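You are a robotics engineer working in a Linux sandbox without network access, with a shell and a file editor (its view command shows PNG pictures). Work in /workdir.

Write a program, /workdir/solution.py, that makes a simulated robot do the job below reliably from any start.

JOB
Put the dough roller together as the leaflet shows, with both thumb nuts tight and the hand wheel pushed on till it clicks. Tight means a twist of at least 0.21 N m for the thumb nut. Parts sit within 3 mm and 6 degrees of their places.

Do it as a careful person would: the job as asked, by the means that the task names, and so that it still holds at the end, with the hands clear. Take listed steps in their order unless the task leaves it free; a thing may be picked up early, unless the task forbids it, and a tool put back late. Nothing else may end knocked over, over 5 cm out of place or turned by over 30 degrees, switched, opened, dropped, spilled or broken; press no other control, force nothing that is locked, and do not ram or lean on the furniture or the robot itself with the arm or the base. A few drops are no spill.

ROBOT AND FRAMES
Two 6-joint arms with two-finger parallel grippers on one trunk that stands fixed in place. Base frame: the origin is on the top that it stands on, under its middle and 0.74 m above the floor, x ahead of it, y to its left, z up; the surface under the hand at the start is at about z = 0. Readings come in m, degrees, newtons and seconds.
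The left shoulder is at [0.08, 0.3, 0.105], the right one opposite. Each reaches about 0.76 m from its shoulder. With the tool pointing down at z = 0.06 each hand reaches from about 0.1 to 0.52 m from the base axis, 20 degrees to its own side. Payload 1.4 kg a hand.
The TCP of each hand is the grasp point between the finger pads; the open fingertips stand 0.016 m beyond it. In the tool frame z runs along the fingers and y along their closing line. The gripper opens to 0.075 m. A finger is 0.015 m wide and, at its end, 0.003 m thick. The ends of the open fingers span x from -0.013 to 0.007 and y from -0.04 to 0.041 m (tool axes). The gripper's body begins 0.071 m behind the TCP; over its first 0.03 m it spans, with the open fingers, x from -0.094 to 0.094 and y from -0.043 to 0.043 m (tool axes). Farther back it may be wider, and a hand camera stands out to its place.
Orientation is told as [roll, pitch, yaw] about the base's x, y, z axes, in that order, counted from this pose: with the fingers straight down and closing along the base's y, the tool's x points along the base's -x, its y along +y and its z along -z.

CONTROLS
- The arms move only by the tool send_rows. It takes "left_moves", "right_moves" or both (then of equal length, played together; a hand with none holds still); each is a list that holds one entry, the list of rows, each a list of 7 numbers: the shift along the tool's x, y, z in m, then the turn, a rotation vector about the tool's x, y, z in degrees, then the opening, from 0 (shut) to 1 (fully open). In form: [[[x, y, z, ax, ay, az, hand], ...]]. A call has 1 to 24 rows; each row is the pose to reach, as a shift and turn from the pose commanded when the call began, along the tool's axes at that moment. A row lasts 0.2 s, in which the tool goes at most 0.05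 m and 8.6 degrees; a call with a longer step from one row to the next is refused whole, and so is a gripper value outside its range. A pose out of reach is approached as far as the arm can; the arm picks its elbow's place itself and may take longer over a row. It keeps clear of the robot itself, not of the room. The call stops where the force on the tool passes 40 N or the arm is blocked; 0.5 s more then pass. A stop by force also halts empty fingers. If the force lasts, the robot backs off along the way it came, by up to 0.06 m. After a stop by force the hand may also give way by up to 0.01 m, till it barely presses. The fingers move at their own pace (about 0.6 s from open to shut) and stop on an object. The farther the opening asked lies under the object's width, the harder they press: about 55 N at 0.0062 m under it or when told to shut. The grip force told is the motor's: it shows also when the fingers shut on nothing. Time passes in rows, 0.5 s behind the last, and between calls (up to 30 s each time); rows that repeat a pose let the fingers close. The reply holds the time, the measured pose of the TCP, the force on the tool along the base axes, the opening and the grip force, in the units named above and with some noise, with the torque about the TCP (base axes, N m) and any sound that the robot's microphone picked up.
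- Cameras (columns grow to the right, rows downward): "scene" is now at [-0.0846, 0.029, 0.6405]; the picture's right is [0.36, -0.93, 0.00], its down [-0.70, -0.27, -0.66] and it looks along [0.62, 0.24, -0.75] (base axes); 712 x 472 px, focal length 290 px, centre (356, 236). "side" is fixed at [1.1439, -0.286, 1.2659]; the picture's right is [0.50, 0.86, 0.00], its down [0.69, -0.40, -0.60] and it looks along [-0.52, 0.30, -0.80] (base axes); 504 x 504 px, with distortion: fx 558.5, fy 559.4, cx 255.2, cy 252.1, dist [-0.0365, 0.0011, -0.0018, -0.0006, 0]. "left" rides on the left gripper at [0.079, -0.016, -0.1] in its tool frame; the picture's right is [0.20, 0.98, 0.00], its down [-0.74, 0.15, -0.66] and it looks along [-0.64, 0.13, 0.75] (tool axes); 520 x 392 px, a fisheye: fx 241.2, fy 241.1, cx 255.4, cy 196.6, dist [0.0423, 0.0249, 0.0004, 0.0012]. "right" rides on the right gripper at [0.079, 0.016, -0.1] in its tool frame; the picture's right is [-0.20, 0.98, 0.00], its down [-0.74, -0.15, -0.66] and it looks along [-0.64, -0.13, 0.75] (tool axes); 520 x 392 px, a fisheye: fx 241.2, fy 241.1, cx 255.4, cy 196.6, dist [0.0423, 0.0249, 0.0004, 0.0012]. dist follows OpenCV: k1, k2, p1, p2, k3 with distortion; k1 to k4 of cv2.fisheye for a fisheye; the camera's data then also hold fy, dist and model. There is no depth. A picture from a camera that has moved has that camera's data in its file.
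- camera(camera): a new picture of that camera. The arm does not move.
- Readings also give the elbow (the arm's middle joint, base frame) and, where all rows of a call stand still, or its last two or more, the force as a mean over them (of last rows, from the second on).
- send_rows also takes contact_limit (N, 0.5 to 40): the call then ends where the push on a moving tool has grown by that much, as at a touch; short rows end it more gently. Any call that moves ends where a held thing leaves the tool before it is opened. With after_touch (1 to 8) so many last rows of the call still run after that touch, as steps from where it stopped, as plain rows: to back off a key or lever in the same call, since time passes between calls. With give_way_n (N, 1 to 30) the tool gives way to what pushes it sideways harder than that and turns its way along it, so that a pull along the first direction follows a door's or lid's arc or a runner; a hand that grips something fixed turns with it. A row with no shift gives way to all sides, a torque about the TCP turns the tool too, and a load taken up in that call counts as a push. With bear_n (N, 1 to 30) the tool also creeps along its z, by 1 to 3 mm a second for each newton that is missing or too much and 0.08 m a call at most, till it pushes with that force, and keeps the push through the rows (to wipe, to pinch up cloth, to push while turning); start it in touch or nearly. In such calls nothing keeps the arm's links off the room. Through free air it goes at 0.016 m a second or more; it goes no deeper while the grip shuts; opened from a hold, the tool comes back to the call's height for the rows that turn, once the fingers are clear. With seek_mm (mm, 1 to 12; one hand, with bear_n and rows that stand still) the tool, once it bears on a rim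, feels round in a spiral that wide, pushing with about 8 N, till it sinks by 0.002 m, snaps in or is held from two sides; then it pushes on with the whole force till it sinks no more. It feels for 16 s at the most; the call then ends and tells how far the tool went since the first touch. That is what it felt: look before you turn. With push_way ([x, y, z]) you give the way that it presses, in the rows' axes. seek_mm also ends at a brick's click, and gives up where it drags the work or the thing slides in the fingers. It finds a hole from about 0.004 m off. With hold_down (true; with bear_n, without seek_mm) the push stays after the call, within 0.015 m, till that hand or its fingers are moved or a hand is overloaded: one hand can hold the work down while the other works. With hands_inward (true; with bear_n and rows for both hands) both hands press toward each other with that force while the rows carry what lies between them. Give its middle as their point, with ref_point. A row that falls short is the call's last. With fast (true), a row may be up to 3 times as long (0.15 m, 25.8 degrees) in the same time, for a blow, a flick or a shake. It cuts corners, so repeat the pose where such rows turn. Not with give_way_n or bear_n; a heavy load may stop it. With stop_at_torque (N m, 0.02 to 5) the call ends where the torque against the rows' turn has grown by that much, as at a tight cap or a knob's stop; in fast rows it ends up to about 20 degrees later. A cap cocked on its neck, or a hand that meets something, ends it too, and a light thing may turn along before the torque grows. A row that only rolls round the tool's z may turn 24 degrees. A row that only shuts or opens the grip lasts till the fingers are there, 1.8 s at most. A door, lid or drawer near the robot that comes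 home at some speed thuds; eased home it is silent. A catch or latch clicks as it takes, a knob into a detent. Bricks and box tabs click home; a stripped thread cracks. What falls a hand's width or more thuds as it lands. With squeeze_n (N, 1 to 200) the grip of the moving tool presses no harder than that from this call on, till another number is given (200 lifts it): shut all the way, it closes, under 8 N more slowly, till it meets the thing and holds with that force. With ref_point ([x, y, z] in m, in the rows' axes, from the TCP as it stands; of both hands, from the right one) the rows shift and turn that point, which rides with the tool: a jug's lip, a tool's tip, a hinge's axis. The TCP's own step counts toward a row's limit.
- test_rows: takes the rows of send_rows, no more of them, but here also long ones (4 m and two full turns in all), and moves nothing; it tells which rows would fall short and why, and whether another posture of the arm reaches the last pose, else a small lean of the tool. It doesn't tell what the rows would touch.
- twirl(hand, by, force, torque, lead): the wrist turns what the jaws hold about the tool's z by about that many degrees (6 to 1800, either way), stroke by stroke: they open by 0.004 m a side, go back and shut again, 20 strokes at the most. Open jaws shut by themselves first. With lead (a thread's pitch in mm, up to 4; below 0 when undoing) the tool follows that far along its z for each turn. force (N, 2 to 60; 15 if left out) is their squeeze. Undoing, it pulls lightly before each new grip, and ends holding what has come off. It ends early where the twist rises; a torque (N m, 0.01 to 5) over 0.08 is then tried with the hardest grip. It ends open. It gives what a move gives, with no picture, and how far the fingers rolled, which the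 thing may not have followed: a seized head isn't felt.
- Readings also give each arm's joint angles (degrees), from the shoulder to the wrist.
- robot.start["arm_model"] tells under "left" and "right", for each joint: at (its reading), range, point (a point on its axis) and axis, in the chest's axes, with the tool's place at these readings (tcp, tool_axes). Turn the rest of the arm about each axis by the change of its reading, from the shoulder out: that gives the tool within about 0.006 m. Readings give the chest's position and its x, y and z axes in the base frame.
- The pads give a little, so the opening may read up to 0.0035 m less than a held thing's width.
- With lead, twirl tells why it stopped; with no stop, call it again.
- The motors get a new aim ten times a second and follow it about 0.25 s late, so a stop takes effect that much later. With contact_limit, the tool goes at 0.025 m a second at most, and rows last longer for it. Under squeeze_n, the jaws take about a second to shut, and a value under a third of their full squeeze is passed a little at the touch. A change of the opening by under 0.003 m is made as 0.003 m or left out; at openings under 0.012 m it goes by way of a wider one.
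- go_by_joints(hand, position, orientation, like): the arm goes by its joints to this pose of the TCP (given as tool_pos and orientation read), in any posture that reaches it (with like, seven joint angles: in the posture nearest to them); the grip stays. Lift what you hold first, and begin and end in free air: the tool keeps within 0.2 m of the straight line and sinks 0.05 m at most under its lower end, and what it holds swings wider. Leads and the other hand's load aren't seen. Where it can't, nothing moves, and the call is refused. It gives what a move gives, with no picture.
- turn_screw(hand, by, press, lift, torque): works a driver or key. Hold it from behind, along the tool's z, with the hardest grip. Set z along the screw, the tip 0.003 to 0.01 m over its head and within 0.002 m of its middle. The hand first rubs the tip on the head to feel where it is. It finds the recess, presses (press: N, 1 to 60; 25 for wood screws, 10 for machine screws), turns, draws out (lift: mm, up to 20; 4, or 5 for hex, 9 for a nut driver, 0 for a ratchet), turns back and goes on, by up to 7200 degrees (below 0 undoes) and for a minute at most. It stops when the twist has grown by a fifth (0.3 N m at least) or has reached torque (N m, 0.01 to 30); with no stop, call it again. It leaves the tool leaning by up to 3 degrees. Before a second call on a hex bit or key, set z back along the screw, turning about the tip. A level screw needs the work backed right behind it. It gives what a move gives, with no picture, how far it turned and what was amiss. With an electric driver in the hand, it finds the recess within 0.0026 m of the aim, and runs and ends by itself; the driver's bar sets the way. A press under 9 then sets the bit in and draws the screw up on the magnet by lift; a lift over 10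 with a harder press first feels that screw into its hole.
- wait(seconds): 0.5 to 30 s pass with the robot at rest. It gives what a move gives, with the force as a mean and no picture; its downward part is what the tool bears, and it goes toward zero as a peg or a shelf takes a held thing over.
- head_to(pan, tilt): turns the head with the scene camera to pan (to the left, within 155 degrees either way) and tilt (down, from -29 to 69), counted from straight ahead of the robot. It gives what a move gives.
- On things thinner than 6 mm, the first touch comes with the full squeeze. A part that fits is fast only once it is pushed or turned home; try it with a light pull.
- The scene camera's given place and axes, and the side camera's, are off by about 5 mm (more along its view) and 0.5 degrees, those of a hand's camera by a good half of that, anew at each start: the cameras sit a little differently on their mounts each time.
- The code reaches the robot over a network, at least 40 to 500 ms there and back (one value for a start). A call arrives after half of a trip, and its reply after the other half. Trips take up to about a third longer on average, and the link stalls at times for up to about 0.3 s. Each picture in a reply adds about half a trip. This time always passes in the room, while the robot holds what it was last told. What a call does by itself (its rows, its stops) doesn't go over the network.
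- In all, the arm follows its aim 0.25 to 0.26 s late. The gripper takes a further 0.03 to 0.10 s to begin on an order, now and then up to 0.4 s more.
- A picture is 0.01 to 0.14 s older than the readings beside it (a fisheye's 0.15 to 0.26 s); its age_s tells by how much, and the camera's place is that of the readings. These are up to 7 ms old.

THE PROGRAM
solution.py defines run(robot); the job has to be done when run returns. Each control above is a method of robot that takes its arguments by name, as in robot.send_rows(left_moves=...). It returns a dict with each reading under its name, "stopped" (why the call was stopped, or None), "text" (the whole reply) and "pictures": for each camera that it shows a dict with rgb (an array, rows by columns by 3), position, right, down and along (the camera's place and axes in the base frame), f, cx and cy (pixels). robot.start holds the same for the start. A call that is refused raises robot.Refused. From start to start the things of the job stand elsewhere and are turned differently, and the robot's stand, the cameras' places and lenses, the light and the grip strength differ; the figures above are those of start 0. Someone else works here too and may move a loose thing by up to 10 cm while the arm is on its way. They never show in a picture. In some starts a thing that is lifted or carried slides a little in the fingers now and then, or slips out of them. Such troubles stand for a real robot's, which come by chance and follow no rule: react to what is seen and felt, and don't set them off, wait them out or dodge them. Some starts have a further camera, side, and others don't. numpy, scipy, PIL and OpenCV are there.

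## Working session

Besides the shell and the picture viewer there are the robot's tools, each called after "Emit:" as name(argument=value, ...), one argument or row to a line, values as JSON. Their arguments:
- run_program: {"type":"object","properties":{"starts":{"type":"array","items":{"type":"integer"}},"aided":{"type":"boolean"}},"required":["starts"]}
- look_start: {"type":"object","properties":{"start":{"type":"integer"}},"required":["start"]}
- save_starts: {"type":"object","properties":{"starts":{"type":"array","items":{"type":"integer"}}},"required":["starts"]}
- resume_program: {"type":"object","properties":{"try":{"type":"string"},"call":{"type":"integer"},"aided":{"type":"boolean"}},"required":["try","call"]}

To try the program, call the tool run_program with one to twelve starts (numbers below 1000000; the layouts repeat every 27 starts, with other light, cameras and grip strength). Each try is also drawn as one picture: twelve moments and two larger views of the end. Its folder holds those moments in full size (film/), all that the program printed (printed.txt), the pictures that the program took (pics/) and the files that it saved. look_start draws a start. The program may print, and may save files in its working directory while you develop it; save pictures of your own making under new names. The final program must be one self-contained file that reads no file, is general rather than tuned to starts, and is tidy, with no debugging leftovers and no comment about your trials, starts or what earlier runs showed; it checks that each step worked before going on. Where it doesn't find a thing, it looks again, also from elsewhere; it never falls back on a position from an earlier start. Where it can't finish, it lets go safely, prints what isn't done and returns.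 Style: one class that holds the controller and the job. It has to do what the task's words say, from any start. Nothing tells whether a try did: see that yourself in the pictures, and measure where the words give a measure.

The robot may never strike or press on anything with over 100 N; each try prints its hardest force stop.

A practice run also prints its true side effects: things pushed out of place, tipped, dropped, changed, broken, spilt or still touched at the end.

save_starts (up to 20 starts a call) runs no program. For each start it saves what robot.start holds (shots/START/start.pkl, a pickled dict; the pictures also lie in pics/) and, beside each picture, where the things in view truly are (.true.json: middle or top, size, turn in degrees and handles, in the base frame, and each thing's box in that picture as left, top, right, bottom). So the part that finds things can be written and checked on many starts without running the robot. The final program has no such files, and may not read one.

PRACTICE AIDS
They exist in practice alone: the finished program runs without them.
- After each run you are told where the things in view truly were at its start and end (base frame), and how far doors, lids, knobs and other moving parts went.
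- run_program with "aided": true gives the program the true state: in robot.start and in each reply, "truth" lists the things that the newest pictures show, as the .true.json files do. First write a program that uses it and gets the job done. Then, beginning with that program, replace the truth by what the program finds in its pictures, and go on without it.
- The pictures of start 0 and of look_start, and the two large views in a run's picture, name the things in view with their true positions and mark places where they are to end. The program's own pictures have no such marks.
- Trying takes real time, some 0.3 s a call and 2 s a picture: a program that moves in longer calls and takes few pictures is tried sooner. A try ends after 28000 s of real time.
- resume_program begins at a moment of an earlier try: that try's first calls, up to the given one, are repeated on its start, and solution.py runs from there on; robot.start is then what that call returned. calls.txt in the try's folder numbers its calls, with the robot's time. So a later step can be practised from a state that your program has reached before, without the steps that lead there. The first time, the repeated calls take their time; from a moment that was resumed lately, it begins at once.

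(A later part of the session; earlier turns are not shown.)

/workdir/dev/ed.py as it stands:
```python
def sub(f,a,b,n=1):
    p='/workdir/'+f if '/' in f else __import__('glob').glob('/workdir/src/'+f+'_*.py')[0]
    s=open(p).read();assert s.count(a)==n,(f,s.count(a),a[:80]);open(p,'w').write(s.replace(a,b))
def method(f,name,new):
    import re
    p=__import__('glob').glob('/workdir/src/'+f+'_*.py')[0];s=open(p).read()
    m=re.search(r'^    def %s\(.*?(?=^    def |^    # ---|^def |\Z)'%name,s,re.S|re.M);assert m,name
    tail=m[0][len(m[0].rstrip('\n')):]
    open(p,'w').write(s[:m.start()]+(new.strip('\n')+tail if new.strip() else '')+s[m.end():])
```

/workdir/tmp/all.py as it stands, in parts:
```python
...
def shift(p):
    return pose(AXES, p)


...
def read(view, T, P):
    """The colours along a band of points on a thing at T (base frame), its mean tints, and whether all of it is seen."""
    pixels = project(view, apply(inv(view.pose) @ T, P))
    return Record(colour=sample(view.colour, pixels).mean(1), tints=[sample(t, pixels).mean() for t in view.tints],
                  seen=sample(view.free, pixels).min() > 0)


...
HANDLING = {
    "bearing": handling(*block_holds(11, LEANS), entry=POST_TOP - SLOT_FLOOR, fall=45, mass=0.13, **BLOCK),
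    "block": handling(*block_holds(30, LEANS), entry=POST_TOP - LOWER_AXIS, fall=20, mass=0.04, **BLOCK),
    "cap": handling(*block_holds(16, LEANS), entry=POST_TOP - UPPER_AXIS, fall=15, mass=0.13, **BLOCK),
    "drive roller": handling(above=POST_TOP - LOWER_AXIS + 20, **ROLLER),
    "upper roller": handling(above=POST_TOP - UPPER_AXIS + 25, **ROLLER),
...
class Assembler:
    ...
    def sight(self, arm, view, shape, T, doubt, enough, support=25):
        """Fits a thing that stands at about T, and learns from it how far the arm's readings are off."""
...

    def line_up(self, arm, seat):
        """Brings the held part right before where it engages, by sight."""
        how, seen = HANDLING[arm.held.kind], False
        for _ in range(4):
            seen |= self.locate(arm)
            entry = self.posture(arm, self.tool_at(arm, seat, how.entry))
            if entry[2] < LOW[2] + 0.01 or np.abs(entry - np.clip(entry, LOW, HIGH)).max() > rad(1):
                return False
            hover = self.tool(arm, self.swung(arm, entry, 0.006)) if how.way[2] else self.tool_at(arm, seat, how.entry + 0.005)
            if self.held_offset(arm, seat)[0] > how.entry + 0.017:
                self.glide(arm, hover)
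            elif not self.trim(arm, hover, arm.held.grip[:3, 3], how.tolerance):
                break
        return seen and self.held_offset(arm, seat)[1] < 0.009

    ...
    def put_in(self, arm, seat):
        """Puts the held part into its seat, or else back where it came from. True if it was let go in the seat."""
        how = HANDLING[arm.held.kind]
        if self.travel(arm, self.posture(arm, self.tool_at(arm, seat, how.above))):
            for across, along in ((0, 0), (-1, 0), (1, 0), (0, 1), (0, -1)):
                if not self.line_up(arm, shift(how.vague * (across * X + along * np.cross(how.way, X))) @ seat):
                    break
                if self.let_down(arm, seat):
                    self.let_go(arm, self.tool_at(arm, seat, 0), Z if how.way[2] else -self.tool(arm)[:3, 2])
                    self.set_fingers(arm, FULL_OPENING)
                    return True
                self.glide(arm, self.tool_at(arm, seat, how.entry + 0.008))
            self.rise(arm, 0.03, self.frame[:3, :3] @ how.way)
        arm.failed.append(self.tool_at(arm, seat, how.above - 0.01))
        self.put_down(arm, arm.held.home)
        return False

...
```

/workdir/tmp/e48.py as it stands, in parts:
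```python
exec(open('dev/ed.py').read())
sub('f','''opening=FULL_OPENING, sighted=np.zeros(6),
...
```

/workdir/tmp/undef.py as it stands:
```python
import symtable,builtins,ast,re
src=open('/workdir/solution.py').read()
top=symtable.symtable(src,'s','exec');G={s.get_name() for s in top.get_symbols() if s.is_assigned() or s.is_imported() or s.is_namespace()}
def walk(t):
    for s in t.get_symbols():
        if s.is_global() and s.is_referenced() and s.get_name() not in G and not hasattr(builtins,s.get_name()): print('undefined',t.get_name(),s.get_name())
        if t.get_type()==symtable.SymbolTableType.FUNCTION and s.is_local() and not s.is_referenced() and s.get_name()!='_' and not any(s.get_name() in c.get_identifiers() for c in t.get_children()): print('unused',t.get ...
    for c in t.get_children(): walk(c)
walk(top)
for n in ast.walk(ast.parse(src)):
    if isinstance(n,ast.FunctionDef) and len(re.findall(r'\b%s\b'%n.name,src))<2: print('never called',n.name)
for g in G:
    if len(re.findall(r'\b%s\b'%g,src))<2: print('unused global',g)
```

```bash
cd /workdir && cat src/f_control.py
```

```text
# ---------------------------------------------------------------- the controller and the job

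PLAY = rad([0.5, 1.1, 1.0, 1.2, 1.1, 0.8])          # how far a joint's aim must lead before friction lets it go
SCATTER = rad([0.15, 0.2, 0.3, 0.15, 0.1, 0.1])     # how exactly a joint then stops
STIFFNESS = np.array([80.0, 80, 80, 10, 10, 10])    # N m per radian
STEADY = np.r_[rad([1.5, 1.2, 1.2, 3.5, 2, 2]), 0.006, 0.006]   # how far an arm's joints and its foot may be off
PASSING = np.r_[[0.0015] * 3, rad([0.35] * 3)]                  # and its tool on top of that, anew in each posture
UNKNOWN = dict(error=np.zeros(14), doubt=np.diag(np.r_[STEADY, PASSING] ** 2), sighted=np.zeros(6))
LIFT, UNFOLD, FOLD = np.array([[0, -1, 0, 0, 0, 0], [0, 0, -1, 0, 0, 0], [0, -0.5, 1, -0.5, 0, 0]])
TOUCH, GRIP_PLAY, NARROW, MARGIN, HOVER = 0.0015, 0.0035, 0.012, 0.02, 0.045
STROKE_STEP = 7.0                                   # degrees between the grasps round a nut
TWIST, WRIST_DRAG = 0.45, 0.25                      # N m: what a nut is given, and what friction adds to the reading
TROUBLES = RuntimeError, InterruptedError, ValueError


class Assembler:
    def __init__(self, robot):
        self.robot = robot
        self.arms = [Record(name=name, side=side, held=None, failed=[], looked=[], opening=FULL_OPENING, calibrated=False,
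                            lead=np.array([-PLAY, PLAY]), **UNKNOWN)
                     for name, side in (("left", 1), ("right", -1))]
        self.things, self.fitted, self.fixtures, self.mistaken = [], [], [], []
        self.frame, self.built, self.places, self.upset = None, SHAPES["frame"], PLACES, set()
        self.snapped = self.blocked = False
        self.take(robot.start)

    # ------------------------------------------------------------ where the arms are
    # A posture holds the joints as the motors read them. `error` is what the cameras show them to be off by.

    def take(self, reply):
        self.reply = reply
        self.snapped |= "snap" in reply.get("text", "")
        for arm in self.arms:
            R = Rotation.from_euler("xyz", reply[arm.name + "_orientation"], degrees=True).as_matrix() @ DOWN
            arm.q, arm.width = inverse(arm.side, pose(R, reply[arm.name + "_tool_pos"])), reply[arm.name + "_width"]
            arm.overstretched = rad(reply[arm.name + "_joint angles"][3]) < CRANK

    def tool(self, arm, q=None):
        T = forward(arm.side, (arm.q if q is None else q) + arm.error[:6])[0]
        return shift([*arm.error[6:8], 0]) @ T @ twist(arm.error[8:])

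    def posture(self, arm, T):
        return inverse(arm.side, shift([*-arm.error[6:8], 0]) @ T @ twist(-arm.error[8:])) - arm.error[:6]

    def motion(self, arm, point, q=None):
        """How each joint moves and turns a point that rides with the tool."""
        return jacobian(arm.side, (arm.q if q is None else q) + arm.error[:6], point - [*arm.error[6:8], 0])

    def balls(self, arm, q, width):
        T, points, axes = forward(arm.side, q + arm.error[:6])
        hand = hand_balls(arm.side, width)
        P = apply(T @ twist(arm.error[8:]), hand[..., :3])
        hand = np.concatenate([P, 0 * P[..., :1] + hand[..., 3:]], -1)
        return np.concatenate([hand, link_balls(points, axes)], -2) + [*arm.error[6:8], 0, 0]

    def obstacles(self, without=None):
        return self.fixtures + [(SHAPES[t.kind], t.pose) for t in self.things + self.fitted
                                if t is not without and not any(t is arm.held for arm in self.arms)]

    def room(self, arm, q, width, without=None, floor=-0.006):
        """For each posture, how far the arm and what it holds stay from everything else."""
        balls, hand = self.balls(arm, q, width), hand_balls(arm.side, width)
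        T, points, axes = forward(arm.side, q)
        rooms = [((points[..., 4, :] - points[..., 0, :]) * np.cross(axes[..., 1, :], Z)).sum(-1) - 0.06,
                 room_at_bases(apply(T, hand[..., :3]), hand[..., 3])]
        if arm.held and arm.held is not without:
            P, links = SHAPES[arm.held.kind].P, link_balls(points, axes)[..., :10, None, :]
            P = apply(self.tool(arm, q) @ arm.held.grip, P[::len(P) // 250 + 1])
            rooms += [room_at_bases(P, -0.02), (norm(P[..., None, ::3, :] - links[..., :3], axis=-1) - links[..., 3]).min((-1, -2))]
            balls = np.concatenate([balls, np.concatenate([P, 0 * P[..., :1]], -1)], -2)
        rooms.append(room_for(balls[..., :3], balls[..., 3], self.obstacles(without)))
        return np.minimum(np.min(rooms, 0), room_below(balls) - floor)

    # ------------------------------------------------------------ moving

    def bend(self, arm, q, force, point):
        """How far the aim must lie beyond a posture for this force at a point."""
        return np.asarray(force) @ self.motion(arm, point, q)[:3] / STIFFNESS

    def sag(self, arm, q):
        if not arm.held:
            return 0 * q
        return self.bend(arm, q, 9.8 * HANDLING[arm.held.kind].mass * Z, (self.tool(arm, q) @ arm.held.grip)[:3, 3])

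    def rest(self, arm, q):
        """The aim at which no joint wants to leave a posture."""
        return q + arm.lead.mean(0) + self.sag(arm, q)

    def set_aim(self, arm, aim):
        """Sends the arm to a posture by its joints. False if that is refused."""
        T, like = forward(arm.side, aim)[0], np.array(self.reply[arm.name + "_joint angles"])
        arm.aim, like[[1, 3, 4]] = aim, np.degrees(aim[1:4])
        angles = Rotation.from_matrix(T[:3, :3] @ DOWN).as_euler("xyz", degrees=True).tolist()
        try:
            self.take(self.robot.go_by_joints(hand=arm.name, position=T[:3, 3].tolist(), orientation=angles, like=like.tolist()))
        except self.robot.Refused:
            return False
        return True

    def anchor(self, arm):
        """Sets the aim anew where the arm stands, or just above if that is refused, since rows count from the aim.

        An elbow that has passed its straight position comes back as the stretched arm swings down."""
        q = np.clip(self.rest(arm, arm.q), LOW + 0.01, HIGH - 0.01)
        for elbow, lift in rad([(8, 8), (14, 8), (14, 4), (14, 0), (30, 0)]) if arm.overstretched else ():
            self.set_aim(arm, np.minimum(q + (elbow - q[2]) * FOLD + lift * LIFT, HIGH - 0.05))
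        aims = np.clip(q + np.outer(np.arange(0, 0.2, 0.02), LIFT + UNFOLD), LOW + 0.01, HIGH - 0.01)
        if not any(self.set_aim(arm, aim) for aim in aims):
            raise RuntimeError(f"the {arm.name} arm is stuck")

    def play(self, arm, aims, pace=1.0, **options):
        """Leads the arm's aim through these joint angles. False if something stopped it."""
        rows = [arm.aim]
        for aim in np.clip(aims, LOW + 0.002, HIGH - 0.002):
            T = forward(arm.side, np.linspace(rows[-1], aim, 9))[0]
            steps = gap(T[:-1], T[1:])
            count = 8 * max(norm(steps[:, :3], axis=1).max() / 0.047, norm(steps[:, 3:], axis=1).max() / rad(8.2),
                            np.abs(aim - rows[-1]).max() / rad(80)) / pace
            rows += list(np.linspace(rows[-1], aim, int(count) + 2)[1:])
        for first in range(1, len(rows), 24):
            part = np.array(rows[first - 1:first + 24])
            T = forward(arm.side, part)[0]
            steps = gap(np.eye(4), inv(T[0]) @ T[1:])
            moves = np.column_stack([steps[:, :3], np.degrees(steps[:, 3:]), [arm.opening / FULL_OPENING] * len(steps)])
            self.take(self.robot.send_rows(**{arm.name + "_moves": [moves.tolist()]}, **options))
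            arm.aim, self.blocked = part[-1], bool(self.reply["stopped"])
            stopped = self.blocked or "out of reach" in self.reply["text"] or arm.overstretched
            for each in self.arms if stopped else ():
                self.anchor(each)
            self.mind_grip(arm)
            if stopped:
                return False
        return True

    def mind_grip(self, arm):
        """Breaks off what is being done if the fingers no longer have their part."""
        if arm.held and arm.width < arm.held.width - GRIP_PLAY:
            arm.held.pose = self.tool(arm) @ arm.held.grip
            self.lose(arm.held)
            arm.held = None
            raise InterruptedError("a part was lost")

    def follow(self, arm, path, pace=1.0, pause=0, relax=True, free=True):
        """Goes through postures, leading each joint by its play, and relaxes at the end."""
        aims, last, way = [], arm.q, np.zeros(6)
        for q in path:
            before, way = way, np.where(np.abs(q - last) > rad(0.03), np.sign(q - last), 0)
            lead = arm.lead.mean(0) + way * (arm.lead[1] - arm.lead[0]) / 2
            if (way != before).any() and (pause or not aims):
                aims.append(last + lead + self.sag(arm, last))
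            aims += [q + lead + self.sag(arm, q)] * (1 + pause)
            last, run = q, np.abs(q - last)
        aims += [aims[-1]] * (3 - pause) + [self.rest(arm, last)] * relax
        arrived = self.play(arm, aims, pace)
        if arrived and free:
            miss = np.clip(last - arm.q, -0.025, 0.025) * (run > rad(0.6)) * (0.2 if run.max() < rad(25) else 0.07)
            lead = arm.lead + miss * [1 + (way < 0), 1 + (way > 0)]
            arm.lead = np.clip(lead, [-2.6 * PLAY, 0.1 * PLAY], [-0.1 * PLAY, 2.6 * PLAY])
        return arrived

    def glide(self, arm, T, pace=0.5, **options):
        """Takes the tool straight to a pose."""
        start = self.tool(arm)
        path = self.posture(arm, between(start, T, int(norm(T[:3, 3] - start[:3, 3]) / 0.02) + 1))
        return self.follow(arm, path, pace, **options)

    def trim(self, arm, T, point, tolerance, tries=3):
        """Brings the tool to a pose with as few joints as will do. `point` (tool frame) is what has to be right.

        Friction allows no small steps, so a joint takes a run-up for them. True if the tool had to be moved."""
        scale = 1 / np.sqrt(np.diag(tolerance))
        for done in range(tries):
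            here = self.tool(arm) @ shift(point)
            miss = gap(here, T @ shift(point)) * scale
            J, options = self.motion(arm, here[:3, 3]) * scale[:, None], []
            for used in np.array(list(product((False, True), repeat=6))):
                change = np.zeros(6)
                change[used] = np.linalg.solve(J[:, used].T @ J[:, used] + 400 * np.eye(used.sum()), J[:, used].T @ miss)
                change = np.clip(arm.q + change, LOW + 0.02, HIGH - 0.02) * used - arm.q * used
                options.append((norm(miss - J @ change) ** 2 + norm(J * SCATTER * used) ** 2 + 0.5 * used.any(), change))
            change = min(options, key=lambda option: option[0])[1]
            if np.abs(miss).max() < 1 or not change.any():
                return done > 0
            run_up = -np.sign(change) * rad(0.8) * (np.abs(change) < rad(0.7))
            if not self.follow(arm, [arm.q + run_up] * int(run_up.any()) + [arm.q + change], pause=1):
                break
        return True

    def route(self, arm, goal):
        """Postures that lead to the goal clear of everything: straight, over the top, or by a detour."""
        start, random, floors = arm.q, np.random.default_rng(0), np.array([[0], [0.028]])
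        ends = self.room(arm, np.array([start, goal]), arm.opening, floor=floors)
        ups = [(q, LIFT if q[1] > 0.15 or q[2] < 1.1 else UNFOLD) for q in (start, goal)]

        def shortfall(path):
            q = np.vstack([np.linspace(a, b, int(np.abs(b - a).max() / 0.025) + 2) for a, b in zip([start] + path, path)])
            P = self.tool(arm, q)[:, :3, 3]
            gone = np.r_[0, np.cumsum(norm(np.diff(P, axis=0), axis=1))]
            need = np.minimum(MARGIN, np.minimum(ends[:, :1] + 0.15 * gone, ends[:, 1:] + 0.15 * (gone[-1] - gone)) - 0.002)
            return (need - self.room(arm, q, arm.opening, floor=floors)).max()

        def routes():
            yield [goal]
            for lifts in sorted(product(range(5), repeat=2), key=sum)[1:]:
                yield [q + rad(10) * lift * up for (q, up), lift in zip(ups, lifts) if lift] + [goal]
            for lift, tuck in product((0.05, 0.3), ([-40, 115, 85], [-65, 110, 85])):
                first, second = (np.r_[q[0], rad(tuck), q[4:]] for q in (start, goal))
                yield [start + lift * LIFT, first, second, goal + lift * LIFT, goal]
            for _ in range(150):
                via = [q + random.uniform(5, 35) * rad(up + random.normal(size=6) * [0.3, 0.2, 0.5, 0.7, 0.5, 0.7]) for q, up in ups]
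                yield [np.clip(q, LOW + 0.05, HIGH - 0.05) for q in via] + [goal]

        best = (np.inf, None)
        for count, path in enumerate(routes()):
            best = min(best, (shortfall(path), path), key=lambda option: option[0])
            if best[0] <= (0.003 if count > 28 else 0):
                break
        return best[1]

    def back_off(self, arm):
        """Moves the arm a little, to where it has the most room."""
        steps = rad(5) * np.array(list(product([0], *[(-2, -1, 0, 1, 2)] * 3, [0], [0])))
        ways = np.clip(arm.q + np.multiply.outer([0.3, 1], steps), LOW + 0.03, HIGH - 0.03)
        room = self.room(arm, ways, arm.opening).sum(0) - 0.01 * norm(steps, axis=1)
        self.follow(arm, [ways[1, room.argmax()]])

    def move(self, arm, goal):
        """Goes to a posture by a free route. False if it doesn't get there."""
        for _ in range(3):
            if np.abs(arm.q - goal).max() > 0.06 and not self.follow(arm, self.route(arm, np.clip(goal, LOW, HIGH)), pause=1):
                if self.blocked:
                    return False
                if np.abs(arm.q - goal).max() < 0.15:
                    break
                self.back_off(arm)
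        return np.abs(arm.q - goal).max() < 0.15

    def travel(self, arm, goal):
        """The same, once the other arm is out of the way."""
        other = self.arms[arm is self.arms[0]]
        aside = other.q[0] * other.side > 1.2 and self.tool(other)[2, 3] > 0.18
        return (aside or self.move(other, rad([100 * other.side, 20, 62, 80, 0, 0]))) and self.move(arm, goal)

    def parked(self, arm, heading=75):
        return rad([heading * arm.side, -15, 95, 82, 0, 0])

    def set_fingers(self, arm, opening):
        arm.opening = min(opening, FULL_OPENING)
        self.play(arm, [arm.aim] * 2)

    def relax(self, arm):
        self.play(arm, [self.rest(arm, arm.q)])

    def rise(self, arm, height, way=Z):
        """Moves the tool straight up, or as nearly so as the joints allow."""
        if not self.glide(arm, shift(height * way) @ self.tool(arm)):
            self.follow(arm, [arm.q + LIFT * height / 0.4], 0.5)

    # ------------------------------------------------------------ looking

    def look(self, arm):
        return self.hand_view(arm, self.robot.camera(camera=arm.name)["pictures"][arm.name])

    def hand_view(self, arm, picture):
        view = view_of(picture)
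        hide_hand(view, arm.side, arm.width, arm.mount)
        view.pose, view.tints = self.tool(arm) @ arm.mount, tints_of(view)
        return view

    def look_round(self, pan, tilt):
        self.take(self.robot.head_to(pan=pan, tilt=tilt))
        return self.robot.camera(camera="scene")["pictures"]["scene"]

    def scene_view(self, picture):
        view = view_of(picture)
        for arm in self.arms:
            hide_balls(view, self.balls(arm, arm.q, arm.width))
        view.tints = tints_of(view)
        return view

    def screens(self, arm, view, without):
        """What may hide a thing in this view, in the camera's frame."""
        eye = inv(view.pose)
        screens = [(shape, eye @ T) for shape, T in self.obstacles() if T is not without and shape is not SHAPES["leaflet"]]
        return screens + ([(SHAPES[arm.held.kind], inv(arm.mount) @ arm.held.grip)] if arm and arm.held else [])

    def sight(self, arm, view, shape, T, doubt, enough, support=25):
        """Fits a thing that stands at about T, and learns from it how far the arm's readings are off."""
        keep = np.r_[[1] * 8, [np.exp(-4 * norm(arm.q - arm.sighted) ** 2)] * 6]
        arm.doubt = np.outer(keep, keep) * arm.doubt + np.diag((1.1 - keep ** 2) * np.r_[0.03 * STEADY, PASSING] ** 2)
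        arm.error, arm.sighted = keep * arm.error, arm.q
        view.pose = self.tool(arm) @ arm.mount
        steady = np.kron(np.eye(2), T[:3, :3].T) @ np.column_stack([self.motion(arm, T[:3, 3]), np.eye(6)[:, :2]])
        H = -np.hstack([steady, adjoint(inv(T) @ self.tool(arm))])
        expected, spread = inv(view.pose) @ T, H @ arm.doubt @ H.T + doubt
        found = seek(view, shape, expected, spread, self.screens(arm, view, T))
        if found.quality < enough or found.support < support:
            return None
        gain = arm.doubt @ H.T @ np.linalg.inv(spread)
        arm.error = arm.error + gain @ gap(np.eye(4), inv(expected) @ found.pose)
        arm.doubt = arm.doubt - gain @ (spread - np.linalg.inv(found.information + np.linalg.inv(spread))) @ gain.T
        view.pose = self.tool(arm) @ arm.mount
        return view.pose @ found.pose

    def sight_frame(self, arm, view):
        """Whether a view shows the frame. If it isn't where it is expected, the arm's error is learnt anew.

        That takes a clear view of much of it, since a corner alone fits in more ways than one."""
        exact, fresh = variance(0.05, 0.05, 0.05, 0.01, 0.01, 0.01), Record(**vars(arm) | UNKNOWN)
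        if arm.calibrated and self.sight(arm, view, self.built, self.frame, exact, 0.5) is not None:
            return True
        seen = self.sight(fresh, view, self.built, self.frame, exact, 0.65, 400) is not None
        if seen:
            arm.error, arm.doubt, arm.sighted, arm.calibrated = fresh.error, fresh.doubt, fresh.sighted, True
        view.pose = self.tool(arm) @ arm.mount
        return seen

    def sight_held(self, arm, view):
        """Finds how the held part sits in the fingers."""
        thing, close = arm.held, Record(**vars(view) | {"free": view.whole})
        close.sees = lambda P: past_fingers(apply(arm.mount, P), arm.mount[:3, 3], arm.width)
        others, carry = [(other, inv(view.pose) @ T) for other, T in self.obstacles()], adjoint(inv(thing.grip))
        found = seek(close, SHAPES[thing.kind], inv(arm.mount) @ thing.grip, carry @ HANDLING[thing.kind].slip @ carry.T, others)
        if found.quality > 0.53:
            thing.grip = arm.mount @ found.pose

    def outlook(self, arm, tools, point, thing):
        """How steeply the hand's camera looks down on a point from each tool pose: a sine, or -1 if something is in between."""
        rays = (tools @ arm.mount)[:, :3, 3] - point
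        P = apply(inv(tools), point[None])[:, 0]
        right, down, along = apply(inv(arm.mount), P).T
        clear = past_fingers(P, arm.mount[:3, 3], FULL_OPENING)
        clear &= (np.abs(right) < 1.2 * along) & (np.abs(down + 0.17 * along) < 0.6 * along)
        for shape, T in self.obstacles(thing):
            clear &= ray_hits(shape, apply(inv(T), point), rays @ T[:3, :3]).min(1) > 1
        return np.where(clear, unit(rays)[:, 2], -1)

    def look_at(self, thing):
        """Takes a hand to where its camera has a good view of a thing's place. Gives that arm."""
        point = apply(thing.pose, SHAPES[thing.kind].centre) + 0.015 * Z
        tools, merits = shift(point) @ VANTAGES, []
        for arm in self.arms:
            far = norm((tools @ arm.mount)[:, :3, 3] - point, axis=1)
            outlook = 5 * self.outlook(arm, tools, point, thing) - 15 * far - 3 * likeness(tools, arm.looked)
            few = np.argsort(-outlook - self.ease(arm, tools))[:300]
            merit = outlook[few] + self.merit(arm, tools[few], FULL_OPENING, None, -0.012)
            merits.append((merit.max(), arm, tools[few[merit.argmax()]]))
        merit, arm, tool = max(merits, key=lambda way: way[0])
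        if np.isfinite(merit):
            arm.opening = FULL_OPENING
            self.travel(arm, self.posture(arm, tool))
            arm.looked.append(tool)
        return arm
```

```bash
cd /workdir && cat src/g_job.py
```

```text
    # ------------------------------------------------------------ finding the parts

    def open_table(self, P, nearest=0.07):
        """Which places may hold a further loose part."""
        free = room_for(P[:, None] * [1, 1, 0] + 0.004 * Z, 0.0, self.obstacles()) > 0
        reach = np.min([norm((P - arm_base(arm.side))[:, :2], axis=1) for arm in self.arms], 0)
        for shape, T in self.fixtures:
            if shape is SHAPES["leaflet"]:
                free &= (apply(inv(T), P)[:, 0] < 0) | (np.abs(apply(inv(T), P)[:, 1]) > 0.212)
        return free & (reach > nearest) & (reach < 0.8)

    def free_places(self):
        return self.places[self.open_table(self.places, 0.18)]

    def forget(self, thing):
        self.things = [t for t in self.things if t is not thing]

    def lose(self, thing):
        """Forgets a part that may have fallen over."""
        self.forget(thing)
        self.upset.add(family_of(thing.kind))

    def distrust(self, thing):
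        """Forgets a part that doesn't seem to be where it was seen."""
        self.forget(thing)
        self.mistaken.append((thing.kind, apply(thing.pose, SHAPES[thing.kind].centre)))

    def missing(self, family):
        return sum(len(seats) for kind, seats in STEPS if kind in family) - sum(t.kind in family for t in self.things + self.fitted)

    def identify(self, view, kind, T):
        """Whether this kind or its look-alike stands at a pose, and which way round. The kind is None if the view doesn't tell."""
        family, across = family_of(kind), np.linspace(-1, 1, 21)[:, None, None]
        if len(family) == 1 or abs(T[2, 2]) < 0.7:
            return kind, T
        if family == ROLLERS:
            gear = 0.021 * (np.sin(across) * X + np.cos(across) * Z) + 0.1385 * Y
            ends = [read(view, T @ turn, gear) for turn in HALF_TURN]
            dark = [end.tints[BLACK] - end.colour[:, 0].mean() / 200 if end.seen else -0.3 for end in ends]
            if abs(dark[0] - dark[1]) < 0.15:
                return None, T
            T = T @ HALF_TURN[np.argmax(dark)]
            line = read(view, T, 0.013 * across * X + np.outer([-0.144, -0.148, -0.152], Y))
        else:
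            T = T if T[2, 2] > 0 else T @ FLIPS[kind]
            line = read(view, T, 0.0095 * across * X + np.outer([-0.004, 0, 0.004], Y) + 0.02 * Z)
        colour, close = line.colour / (line.colour[:, 0].mean() + 25), norm((T - view.pose)[:3, 3]) < 0.25 and family != ROLLERS
        striped = norm(np.ptp(colour, axis=0)) > 0.25 and norm(np.diff(colour, 2, axis=0), axis=1).max() > 0.08 * close
        wanted = [kind for kind in family if kind in ROLLERS and self.missing([kind]) > 0]
        return family[1 - striped] if line.seen else wanted[0] if len(wanted) == 1 else None, T

    def beside_frame(self, view):
        view = Record(**vars(view) | {"free": view.free.copy()})
        for solid in SHAPES["frame"].solids[1:]:
            hide(view, apply(inv(view.pose) @ self.frame, solid.mid + solid.half * CORNERS), 1)
        return view

    def sightings(self, view, family, centre, radius):
        """Where a view shows parts of a family: pose, quality, and whether the part has fallen over or onto something."""
        standing = spot(self.beside_frame(view), family[0], centre, radius, len(family) * 2 + 2, self.open_table)
        found = [(f.pose, f.quality, False) for f in standing if f.quality > 0.65 and f.colour > 0.5]
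        if family in self.upset:
            stands = [(SHAPES[STANDS[t.kind]], t.pose) for t in self.things if t.kind in STANDS and t.home is None and not t.fallen]
            fallen = spot_fallen(view, family[0], centre, radius, self.obstacles() + stands, (self.built, self.frame))
            found += [(f.pose, f.quality - 0.05, True) for f in fallen if f.quality > 0.7 and f.colour > 0.42]
            found.sort(key=lambda sighting: -sighting[1])
        return found

    def survey(self, view, centre=np.array([0.3, 0.1, 0]), radius=0.7):
        """Adds the loose parts that this view shows and that aren't known yet."""
        for family in FAMILIES:
            shape, unclear = SHAPES[family[0]], []
            for T, quality, fallen in self.sightings(view, family, centre, radius) if self.missing(family) > 0 else ():
                sight, middle = (view.pose - T)[:3, 3], apply(T, shape.centre)
                close = norm(sight) < 0.24 and unit(sight)[2] > 0.7
                plain = close or view.fisheye and quality > 0.77
                alike = [(SHAPES[t.kind], t.pose) for t in self.things + self.fitted if t.kind in family]
                core = middle + (0.35 if fallen or plain else 1) * (apply(T, shape.P[::10]) - middle)
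                taken = room_for(core, 0.0, (alike if fallen else self.obstacles()) + unclear) < 0.002
                mistakes = sum(kind in family and norm(place - middle) < 0.025 for kind, place in self.mistaken)
                if self.missing(family) <= 0 or taken or mistakes >= (3 if plain else 1):
                    continue
                kind, T = self.identify(view if fallen else self.beside_frame(view), family[0], T)
                if not kind and (family == ROLLERS or quality < 0.8):
                    unclear.append((shape, T))
                    continue
                kind, sure = kind or family[0], bool(kind) and (close or not fallen and kind not in BLOCKS)
                T = T if fallen else planar(*T[:2, 3], yaw_of(T)) @ RESTS[kind]
                self.things = [t for t in self.things if t.kind != kind or kind not in ROLLERS]
                self.things.append(Record(kind=kind, pose=T, fallen=fallen, home=None, sure=sure))

    def find_leaflet(self, view):
        if all(shape is not SHAPES["leaflet"] for shape, _ in self.fixtures):
            for found in spot(view, "leaflet", apply(self.frame, [0.15, 0.15, 0]), 0.15, 4):
                T = inv(self.frame) @ found.pose
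                if found.quality > 0.63 and abs(yaw_of(T)) < 0.25 and T[0, 3] > 0.1:
                    self.fixtures.append((SHAPES["leaflet"], found.pose))
                    return

    def find_tins(self, view):
        for T in spot_tins(view, np.arange(0.15, 0.85, 0.008), np.arange(-0.75, -0.1, 0.008)):
            if all(shape is not SHAPES["tin"] or norm((T - known)[:3, 3]) > 0.05 for shape, known in self.fixtures):
                self.fixtures.append((SHAPES["tin"], T))

    def search(self, kinds):
        """Looks about, with the head and then with the hands, till all loose parts of these kinds are known."""
        left, right = self.arms
        for pan, heading in ((-35, 145), (15, 145), (35, -80)):
            if self.missing(kinds) > 0:
                self.travel(right, rad([-130, 20, 62, 80, 0, 0]))
                self.travel(left, rad([heading, 45, 25, 80, 0, 0]))
                view = self.scene_view(self.look_round(pan, 55))
                self.find_leaflet(view)
                self.find_tins(view)
                self.survey(view)
        for arm, heading in ((left, -40), (right, 20), (left, 45), (right, 65), (left, -85), (left, 0), (left, 85), (right, -10)):
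            if self.missing(kinds) > 0:
                self.travel(arm, self.parked(arm, heading * arm.side))
                self.survey(self.look(arm))

    def overviews(self, arm, P, floor, random):
        """Random postures that keep the hand above a height, and how well each shows each of these points."""
        q = rad(random.uniform([-35, -30, 30, 20, -45, -110], [35, 50, 130, 84, 45, 110], (1200, 6)))
        q[:, 0] = np.clip(q[:, 0] + np.arctan2(*(P.mean(0) - arm_base(arm.side))[1::-1]), -2, 2)
        q = q[self.room(arm, q, FULL_OPENING, floor=-1) > MARGIN]
        q = q[self.tool(arm, q)[:, 2, 3] > floor]
        tools = self.tool(arm, q)
        far = norm((tools @ arm.mount)[:, None, :3, 3] - P, axis=-1)
        return q, ramp(np.transpose([self.outlook(arm, tools, point, None) for point in P]), 0, 0.8) * ramp(far, 0.6, 0.2)

    def hunt(self, thing):
        """Looks from above for a part that is no longer where it was, each time at what has been seen least."""
        random, centre = np.random.default_rng(len(self.mistaken)), thing.pose[:3, 3] * [1, 1, 0]
        P = centre + random.normal(size=(50, 3)) * np.outer(np.linspace(0.01, 0.1, 50), X + Y)
        P, unseen = P + np.outer(relief(P, self.obstacles()) + 0.012, Z), np.ones(len(P))
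        floor = 0.225 if norm(centre - self.frame[:3, 3]) < 0.25 else 0.11
        ways = [(arm, q, seen) for arm in self.arms for q, seen in zip(*self.overviews(arm, P, floor, random))]
        family, views = family_of(thing.kind), []
        while ways and len(views) < 5 and self.missing(family) > 0:
            arm, q, seen = max(ways, key=lambda way: way[2] @ unseen)
            ways = [way for way in ways if way[0] is not arm or norm(way[1] - q) > 0.6]
            unseen, arm.opening = unseen * (1 - 0.9 * seen), FULL_OPENING
            self.travel(arm, q)
            views.append(self.look(arm))
            self.sight_frame(arm, views[-1])
            self.survey(views[-1], centre, 0.25)
        if self.missing(family) > 0 and family not in self.upset:
            self.upset.add(family)
            for view in views:
                self.survey(view, centre, 0.25)

    def confirm(self, arm, thing):
        """Finds a loose part anew with a hand's camera; it may have been moved, or mistaken."""
        view, shape, level = self.look(arm), SHAPES[thing.kind], np.kron(np.eye(2), thing.pose[:3, :3].T)
        tilt = 0.04 / shape.extent.max()
        doubt = level @ variance(7, 7, 1, tilt, tilt, 5) @ level.T + thing.fallen * leeway(shape)
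        if thing.fallen:
            self.sight_frame(arm, view)
        seen = self.sight(arm, view, shape, thing.pose, doubt, 0.65 if thing.kind in BLOCKS else 0.58)
        doubtful = thing.fallen and not thing.sure
        if seen is None or doubtful and agreement(view, shape, inv(view.pose) @ seen[None], 0.002, True)[0] < 0.25:
            self.distrust(thing)
            return False
        thing.pose = seen
        if not thing.sure:
            kind, T = self.identify(view, thing.kind, seen)
            if kind:
                thing.kind, thing.pose, thing.sure = kind, T, True
        return True

    # ------------------------------------------------------------ planning

    def ease(self, arm, tools):
        """How well each tool pose suits the arm: 0 at best, less where it has failed, -inf if it can't be reached."""
        q = self.posture(arm, tools)
        slack = np.minimum(q - LOW, HIGH - q).min(-1)
        return np.where(slack > rad(2), -1.5 * ramp(slack, rad(11), rad(2)) ** 2 - 3 * likeness(tools, arm.failed), -np.inf)

    def merit(self, arm, tools, width, thing, grace=0.0):
        """The same, with the room round the hand."""
        merit = self.ease(arm, tools)
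        able = np.isfinite(merit)
        if able.any():
            room = self.room(arm, self.posture(arm, tools[able]), np.broadcast_to(width, able.shape)[able], thing) + grace
            merit[able] += np.where(room > -TOUCH, -2 * ramp(room, 0.01, TOUCH) ** 2 - 3 * ramp(room, TOUCH, -TOUCH), -np.inf)
        return merit

    def taking(self, arm, thing, how, T, skews=((0, 0),)):
        """For each grasp of a part that stands at T: its merit, the tool's pose in the part's frame, and the opening."""
        tips, shape, up, ways = shift(apply(how.grasps, TIP[None])[:, 0]), SHAPES[thing.kind], T[2, :3], []
        for skew, tilt in skews:
            tools = tips @ pose(rot(rad(skew) * up) @ rot(rad(tilt) * np.cross(up, how.grasps[:, :3, 1]))) @ inv(tips) @ how.grasps
            gape = np.minimum(how.width + 0.016 + 0.0004 * abs(skew), FULL_OPENING)
            merit = sum(self.merit(arm, shift(rise * Z) @ T @ tools, gape, thing) for rise in (0, HOVER)) / 2
            ways.append((merit - np.hypot(skew, 1.5 * tilt) / 15, tools, gape))
        merit, tools, gapes = map(np.array, zip(*ways))
        best, hand = (merit.argmax(0), np.arange(len(tips))), hand_balls(arm.side, how.width + 0.016)
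        clash = room_for(apply(how.grasps, hand[..., :3]), hand[..., 3], [(shape, np.eye(4))]) < 0.004
        blind = ramp(self.outlook(arm, shift(HOVER * Z) @ T @ tools[best], apply(T, tips[0, :3, 3]), thing), 0.6, -1)
        return Record(merit=np.where(clash, -np.inf, merit.max(0) - 1.5 * blind), tools=tools[best], gapes=gapes[best])

    def release(self, arm, thing, seats, grasps, width):
        """How far short of its seat a part has to be let go with these grasps, and the merit of that."""
        how = HANDLING[thing.kind]
        falls = np.arange(0, how.fall + 1e-6, 0.003)
        merit = np.array([self.merit(arm, self.frame @ shift(fall * how.way) @ seats @ grasps, width + 0.004, thing) - 25 * fall
                          for fall in falls])
        return falls[merit.argmax(0)], merit.max(0)

    def giving(self, arm, thing, seat):
        """For each grasp, the best way round to put the part in, and its merit."""
        how = HANDLING[thing.kind]
        seats = seat @ how.turns
        above = self.frame @ shift((how.above - 0.01) * how.way) @ seats[:, None] @ how.grasps
        cost = how.turn_cost[:, None] + 3 * ramp(self.posture(arm, above)[..., 2], rad(45), rad(25)) ** 2
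        merit = self.ease(arm, above) - cost
        turn, grasp = np.nonzero(merit >= np.maximum(np.sort(merit, 0)[-min(4, len(seats))], -99))
        merit[:] = -np.inf
        if len(turn):
            merit[turn, grasp] = (self.merit(arm, above[turn, grasp], how.width[grasp], thing) - cost[turn, grasp]
                                  + self.release(arm, thing, seats[turn], how.grasps[grasp], how.width[grasp])[1])
        stretch = max(norm((apply(self.frame, seat[:3, 3]) - arm_base(arm.side))[:2]) - 0.49, 0)
        return seats[merit.argmax(0)], merit.max(0) - how.cost - stretch * (50 if thing.kind == "nut" else 15)

    def moving(self, thing, righting):
        """A plan to lay a part down at a roomy place: as it lies, or a quarter turn nearer to upright."""
        how, lies, gives = TIPPING.get(thing.kind, HANDLING[thing.kind]), lie_of(thing), []
        if righting:
            lies = LIES[thing.kind][1:5] if thing.pose[2, 2] < -0.5 else LIES[thing.kind][0]
        P = self.free_places()
        room = room_for(P[:, None], 0.0, self.obstacles(thing), 0.12)
        for arm in self.arms:
            place = P[np.argmax(room - 0.4 * np.abs(norm(P - arm_base(arm.side), axis=1) - 0.3))]
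            stops = (shift(place) @ HEADINGS[:, None] @ lies).reshape(-1, 4, 4)
            merit = self.merit(arm, stops[:, None] @ how.grasps, how.width + 0.016, thing)
            if righting:
                merit += merit[:, how.grasps[:, 2, 2] < -0.6].max(1, keepdims=True)
            gives.append((stops[merit.argmax(0)], merit.max(0) - how.cost / 4))
        return Record(**vars(self.plan(thing, how, gives)) | {"last": False})

    def reach(self, thing):
        """The merit of the best grasp of a part."""
        how = HANDLING[thing.kind] if lie_of(thing)[2, 2] > 0.5 else TIPPING[thing.kind]
        return max((self.taking(arm, thing, how, thing.pose, how.skews).merit - how.cost / 4).max() for arm in self.arms)

    def clearing(self, thing, reach):
        """A plan to move away a neighbour that makes a part hard to reach, if there is one."""
        for other in sorted(self.things, key=lambda t: norm((t.pose - thing.pose)[:3, 3]))[1:4]:
            self.forget(other)
            gain = self.reach(thing) - max(reach, -6)
            self.things.append(other)
            if gain > 1 and other.kind not in STANDS:
                plan = self.moving(other, False)
                if plan.merit > max(reach, -6):
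                    return plan

    def stops(self, thing, lies):
        """The poses in which a part can be laid on the table in one of these ways, and the room round each."""
        stops, P = (shift(self.free_places()[:, None]) @ lies).reshape(-1, 4, 4), SHAPES[thing.kind].P
        P = apply(stops, P[::len(P) // 40])
        room = np.minimum(room_for(P, 0.0, self.obstacles(thing), 0.04), room_at_bases(P, -0.025))
        return stops[room > 0.025], room[room > 0.025]

    def plan(self, thing, how, gives):
        """The best way to take a part: straight to its goal, or first to a place on the table from where it can be."""
        takes = [self.taking(arm, thing, how, thing.pose) for arm in self.arms]
        if max((take.merit - how.cost / 4).max() for take in takes) < -1.5:
            takes = [self.taking(arm, thing, how, thing.pose, how.skews) for arm in self.arms]

        def choose(merits, bonus=0.0, stop=None):
            k, n = np.unravel_index(np.argmax(merits), np.shape(merits))
            return Record(merit=np.max(merits) + bonus, arm=self.arms[k], thing=thing, grasp=how.grasps[n], width=how.width[n],
                          tool=takes[k].tools[n], gape=takes[k].gapes[n], goal=gives[k][0][n] if stop is None else stop,
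                          last=stop is None, reach=max((take.merit - how.cost / 4).max() for take in takes))

        best = choose([take.merit + give for take, (_, give) in zip(takes, gives)])
        if best.merit > max(give.max() for _, give in gives) - 1.5 or thing.kind == "wheel":
            return best
        headings = HEADINGS[:8] if how is HANDLING[thing.kind] and thing.kind in PERIODS else HEADINGS
        stops, room = self.stops(thing, headings @ lie_of(thing))

        def rated(merits):
            return np.array([[self.ease(arm, stops @ how.grasps[n]) + merit[n] for n in np.argsort(-merit)[:12]]
                             for arm, merit in zip(self.arms, merits)]).max((0, 1))

        firsts, seconds = [take.merit - how.cost / 4 for take in takes], [give for _, give in gives]
        rough = rated(firsts) + rated(seconds) + 20 * room - norm(stops[:, :3, 3] - self.frame[:3, 3] + 0.15 * X, axis=1)
        for stop in stops[np.argsort(-rough)[:12 * np.isfinite(rough).any()]]:
            there = np.array([self.taking(arm, thing, how, stop).merit for arm in self.arms])
            plan = choose(there + firsts, (there + seconds).max() - 1.5, stop)
            best = plan if plan.merit > best.merit + 0.1 else best
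        return best

    def slides(self, thing):
        """A part can be pushed by a side, and the bridge swung by an end. Gives the part's path, tool poses and the opening."""
        for face, slant in product(range(0, 360, 90), (0, 25, -25)):
            inward, way = turned(Z, [face, face + slant])[:, :3, 0]
            ray = 0.008 * Z - np.outer(np.arange(0, 0.15, 0.001), inward)
            beside = ray[np.argmax(distance(SHAPES[thing.kind], apply(inv(lie_of(thing)), ray)) > 0.017)]
            tools = holds([1e3 * beside], range(0, 360, 30), (0, 20, 40), 0, (0, 20, -20))[0]
            yield shift(np.outer([0.02, 0.04, 0.065], way)), tools, NARROW
        for end, angle in product(HALF_TURN, (-10, 10)) if thing.kind == "bridge" else ():
            pivot = end @ shift(-CHEEK / 1e3 * Y)
            yield pivot @ turned(Z, angle * np.arange(1, 4)) @ inv(pivot), end @ BRIDGE_END, 0.04

    def shoves(self, thing):
        """Ways to slide a part to a better place: merit, arm, opening, and the tool's first and last pose in the part's frame."""
        lie = lie_of(thing)
        how, ground = HANDLING[thing.kind] if lie[2, 2] > 0.5 else TIPPING[thing.kind], thing.pose @ inv(lie)

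        def worth(T):
            reach = min(norm(T[:3, 3] - arm_base(arm.side)) for arm in self.arms)
            return max(-4, *(self.taking(arm, thing, how, T).merit.max() for arm in self.arms)) - 20 * abs(reach - 0.35)

        present = worth(thing.pose)
        for path, grasps, gape in self.slides(thing):
            places = ground @ path @ lie
            P = apply(places, SHAPES[thing.kind].P[::10]) + 0.008 * thing.fallen * Z
            if room_for(P, 0.0, self.obstacles(thing)).min() < 0.004:
                continue
            gain, slant = worth(places[-1]), np.abs(unit(path[-1, :2, 3])).min()
            tools = ground @ np.array([shift(HOVER * Z), np.eye(4), path[-1]])[:, None] @ grasps
            for arm in self.arms if gain > present else ():
                merit = self.merit(arm, tools, gape, thing).min(0) + 2 * (tools[1, :, :3, 2] @ -Z)
                yield merit.max() + gain - slant, arm, gape, *inv(thing.pose) @ tools[1:, merit.argmax()]
```

```bash
cd /workdir && cat > tmp/e49.py <<'EOF'
exec(open('dev/ed.py').read())
sub('h','''    def line_up(self, arm, seat):
        """Brings the held part right before where it engages, by sight."""
        how, seen = HANDLING[arm.held.kind], False
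''','''    def line_up(self, arm, seat, seen):
        """Brings the held part right before where it engages. The frame must show on the way, unless it has just been seen."""
        how = HANDLING[arm.held.kind]
''')
sub('h','''                if not self.line_up(arm, shift(how.vague * (across * X + along * np.cross(how.way, X))) @ seat):
                    break
''','''                guess = shift(how.vague * (across * X + along * np.cross(how.way, X))) @ seat
                if not self.line_up(arm, guess, seen=bool(across or along)):
                    break
''')
EOF
python3 tmp/e49.py && python3 tmp/undef.py; cat dev/lib.py; time python3 tmp/c7.py 0 2>&1 | cut -c1-220
```

```text
unused genexpr .0
unused clearance P
unused shape_of corner
unused genexpr .0
unused joined moved
unused genexpr .0
unused tints_of wood
unused genexpr .0
unused showing_through hidden
unused agreement depth
unused genexpr .0
unused genexpr .0
unused hand_balls t
unused genexpr .0
unused genexpr .0
unused tool self
unused posture self
unused motion self
unused balls self
unused obstacles without
unused genexpr .0
unused genexpr .0
unused genexpr .0
unused parked self
unused screens without
unused screens eye
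unused forget thing
unused genexpr .0
unused genexpr .0
unused identify self
unused identify gear
unused genexpr .0
unused genexpr .0
unused genexpr .0
unused hunt floor
unused genexpr .0
unused release self
unused release arm
unused release seats
unused release grasps
unused release width
unused genexpr .0
unused genexpr .0
unused genexpr .0
unused genexpr .0
unused rated arm
unused slides self
unused genexpr .0
unused genexpr .0
unused offset self
unused inspect others
unused inspect spread
unused genexpr .0
unused choose seat
unused choose gives
unused genexpr .0
never called __init__
import glob,json,pickle,sys,time
import os
_s=''.join(open(_f).read() for _f in sorted(glob.glob('/workdir/src/*.py')));open('/workdir/tmp/all.py','w').write(_s);exec(compile(_s,'/workdir/tmp/all.py','exec'))
np.set_printoptions(suppress=True,linewidth=170,precision=4)
def picture(path):
    d=json.load(open(path+'.json')); d['rgb']=cv2.imread(path+'.png')[...,::-1].copy(); return d
def sheet(ims,cols,out,gamma=1):
    h=max(i.shape[0] for i in ims);w=max(i.shape[1] for i in ims);rows=-(-len(ims)//cols)
    W=np.zeros((rows*h,cols*w,3),np.uint8)
    for k,im in enumerate(ims): W[k//cols*h:k//cols*h+im.shape[0],k%cols*w:k%cols*w+im.shape[1]]=im
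    cv2.imwrite(out,(255*(W[...,::-1]/255.)**gamma).astype(np.uint8))
COLS=[(0,255,0),(0,255,255),(255,0,255),(255,255,0)]
def draw(view,items,sc=2,crop=None,occ=True):
    "items: (shape, pose in camera frame)"
    im=cv2.resize(view.rgb,None,fx=sc,fy=sc,interpolation=cv2.INTER_CUBIC);im=(255*(im/255.)**.8).astype(np.uint8);us=[]
    for k,(sh,T) in enumerate(items):
        P=edges_in(view,sh,T,[it for j,it in enumerate(items) if j!=k] if occ else ())[0]
        if not len(P): us.append(np.zeros((0,2)));continue
        uv=project(view,apply(T,P));us.append(uv)
        for u in (uv+.5)*sc-.5: cv2.circle(im,(int(round(u[0])),int(round(u[1]))),0 if sc<4 else 1,COLS[k%4],-1)
    if crop is not None and len(us[0]):
        lo=np.maximum((us[0].min(0)-crop)*sc,0).astype(int);hi=((us[0].max(0)+crop)*sc).astype(int);im=im[lo[1]:hi[1],lo[0]:hi[0]]
    return im[::-1,::-1].copy() if view.fisheye else im
def tintim(v):
    C=np.array([[0,0,0],[255,255,255],[255,0,0],[0,80,255],[0,200,0],[255,200,0]]);im=np.clip(np.tensordot(v.tints,C,(0,0)),0,255).astype(np.uint8);im[v.free==0]//=4;im[v.free==0]+=40
    return im[::-1,::-1].copy() if v.fisheye else im
def scenes(st): return [f[:-4] for f in sorted(glob.glob(glob.glob(f'/workdir/runs/00[789]_start{st}/pics')[0]+'/*scene.png'))]
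def marks(view,shape,T,others=(),sc=2,im=None):
    "edge points coloured by support: green on edge, red off, blue no edge"
    P,tangent,weight=edges_in(view,shape,T,others);Q=apply(T,P);px=project(view,Q);run=(project(view,Q+.01*tangent@T[:3,:3].T)-px)*100
    off,clear=match(view,px,unit(run)[:,::-1]*[1,-1],2)
    im=cv2.resize(view.rgb,None,fx=sc,fy=sc,interpolation=cv2.INTER_CUBIC);im=(255*(im/255.)**.8).astype(np.uint8)
    for u,o,c in zip((px+.5)*sc-.5,off,clear): cv2.circle(im,(int(round(u[0])),int(round(u[1]))),1,(0,120,255) if c<.4 else (0,255,0) if abs(o)<.9 else (255,0,255),-1)
    return im[::-1,::-1].copy() if view.fisheye else im
0.0749 0.0749
[-0.4  0.1 -4.2] | 0.81 [0. 0. 0. 0.] | 0.87 [ 0.3 -1.2 -0.2 -1.1] | 0.99 [ 0.3 -1.2  0.1 -1.6] | 0.91 [ 0.2 -0.9  0.3 -1.7] | 0.38 [ 0.2 -0.9  0.3 -1.7]
[-0.4  0.  -4.1] | 0.83 [0. 0. 0. 0.] | 0.87 [ 0.3 -1.2 -0.1 -1.1] | 0.99 [ 0.3 -1.1 -0.  -1.6] | 0.92 [ 0.3 -0.9  0.2 -1.7] | 0.76 [ 1.4 -0.7 -0.6 -2. ]
[-0.4  0.1 -4.2] | 0.80 [0. 0. 0. 0.] | 0.88 [ 0.3 -1.2 -0.2 -1.1] | 0.99 [ 0.3 -1.1 -0.  -1.5] | 0.91 [ 0.2 -0.9  0.2 -1.7] | 0.76 [ 1.4 -0.7 -0.6 -2. ]
[-0.4  0.1 -4.2] | 0.84 [0. 0. 0. 0.] | 0.87 [ 0.3 -1.3 -0.2 -1.1] | 0.99 [ 0.3 -1.1  0.1 -1.5] | 0.91 [ 0.2 -0.9  0.3 -1.7] | 0.76 [ 1.4 -0.8 -0.6 -2. ]
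[-0.5  0.  -4.1] | 0.80 [0. 0. 0. 0.] | 0.87 [ 0.2 -1.3 -0.2 -1.1] | 0.99 [ 0.3 -1.2  0.1 -1.5] | 0.91 [ 0.2 -0.9  0.3 -1.7] | 0.76 [ 1.4 -0.8 -0.6 -2. ]
[-0.4  0.1 -4.2] | 0.80 [0. 0. 0. 0.] | 0.87 [ 0.3 -1.2 -0.1 -1.1] | 0.99 [ 0.3 -1.2  0.1 -1.5] | 0.92 [ 0.3 -0.9  0.3 -1.7] | 0.76 [ 1.4 -0.8 -0.6 -2. ]
[-0.4  0.1 -4.2] | 0.82 [0. 0. 0. 0.] | 0.87 [ 0.3 -1.2 -0.2 -1.1] | 0.99 [ 0.3 -1.2  0.  -1.6] | 0.92 [ 0.2 -0.9  0.3 -1.8] | 0.75 [ 1.4 -0.8 -0.6 -1.9]
[-0.5  0.  -4. ] | 0.78 [0. 0. 0. 0.] | 0.88 [ 0.3 -1.2 -0.2 -1.1] | 0.99 [ 0.3 -1.1 -0.  -1.6] | 0.91 [ 0.2 -0.8  0.2 -1.7] | 0.76 [ 1.3 -0.7 -0.6 -1.9]
[-0.5  0.  -4.1] | 0.84 [0. 0. 0. 0.] | 0.85 [ 0.3 -1.  -0.2 -1.1] | 0.99 [ 0.3 -1.1 -0.1 -1.6] | 0.92 [ 0.2 -0.8  0.2 -1.9] | 0.76 [ 1.4 -0.7 -0.6 -2. ]
[-0.5  0.  -4.1] | 0.83 [0. 0. 0. 0.] | 0.87 [ 0.3 -1.2 -0.1 -1.1] | 0.99 [ 0.3 -1.1  0.  -1.6] | 0.91 [ 0.2 -0.9  0.3 -1.8] | 0.56 [ 0.2 -0.9  0.3 -1.8]
[-0.4  0.1 -4.2] | 0.84 [0. 0. 0. 0.] | 0.88 [ 0.3 -1.2 -0.1 -1.1] | 0.99 [ 0.3 -1.2  0.  -1.6] | 0.91 [ 0.2 -1.   0.3 -1.8] | 0.76 [ 1.3 -0.8 -0.6 -1.9]
[-0.5  0.  -4.1] | 0.83 [0. 0. 0. 0.] | 0.88 [ 0.3 -1.2 -0.2 -1.1] | 0.99 [ 0.3 -1.2  0.1 -1.6] | 0.91 [ 0.2 -0.9  0.3 -1.8] | 0.76 [ 1.4 -0.8 -0.6 -1.9]
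[-0.4  0.1 -4.2] | 0.82 [0. 0. 0. 0.] | 0.88 [ 0.3 -1.3 -0.1 -1.1] | 0.99 [ 0.3 -1.2  0.1 -1.6] | 0.91 [ 0.2 -1.   0.3 -1.8] | 0.76 [ 1.4 -0.8 -0.6 -1.9]
[-0.3  0.1 -4.2] | 0.84 [0. 0. 0. 0.] | 0.87 [ 0.3 -1.2 -0.1 -1.1] | 0.99 [ 0.3 -1.1  0.1 -1.5] | 0.90 [ 0.2 -0.9  0.3 -1.7] | 0.76 [ 1.3 -0.8 -0.6 -1.9]
real	0m16.814s
user	0m16.878s
sys	0m0.476s
```

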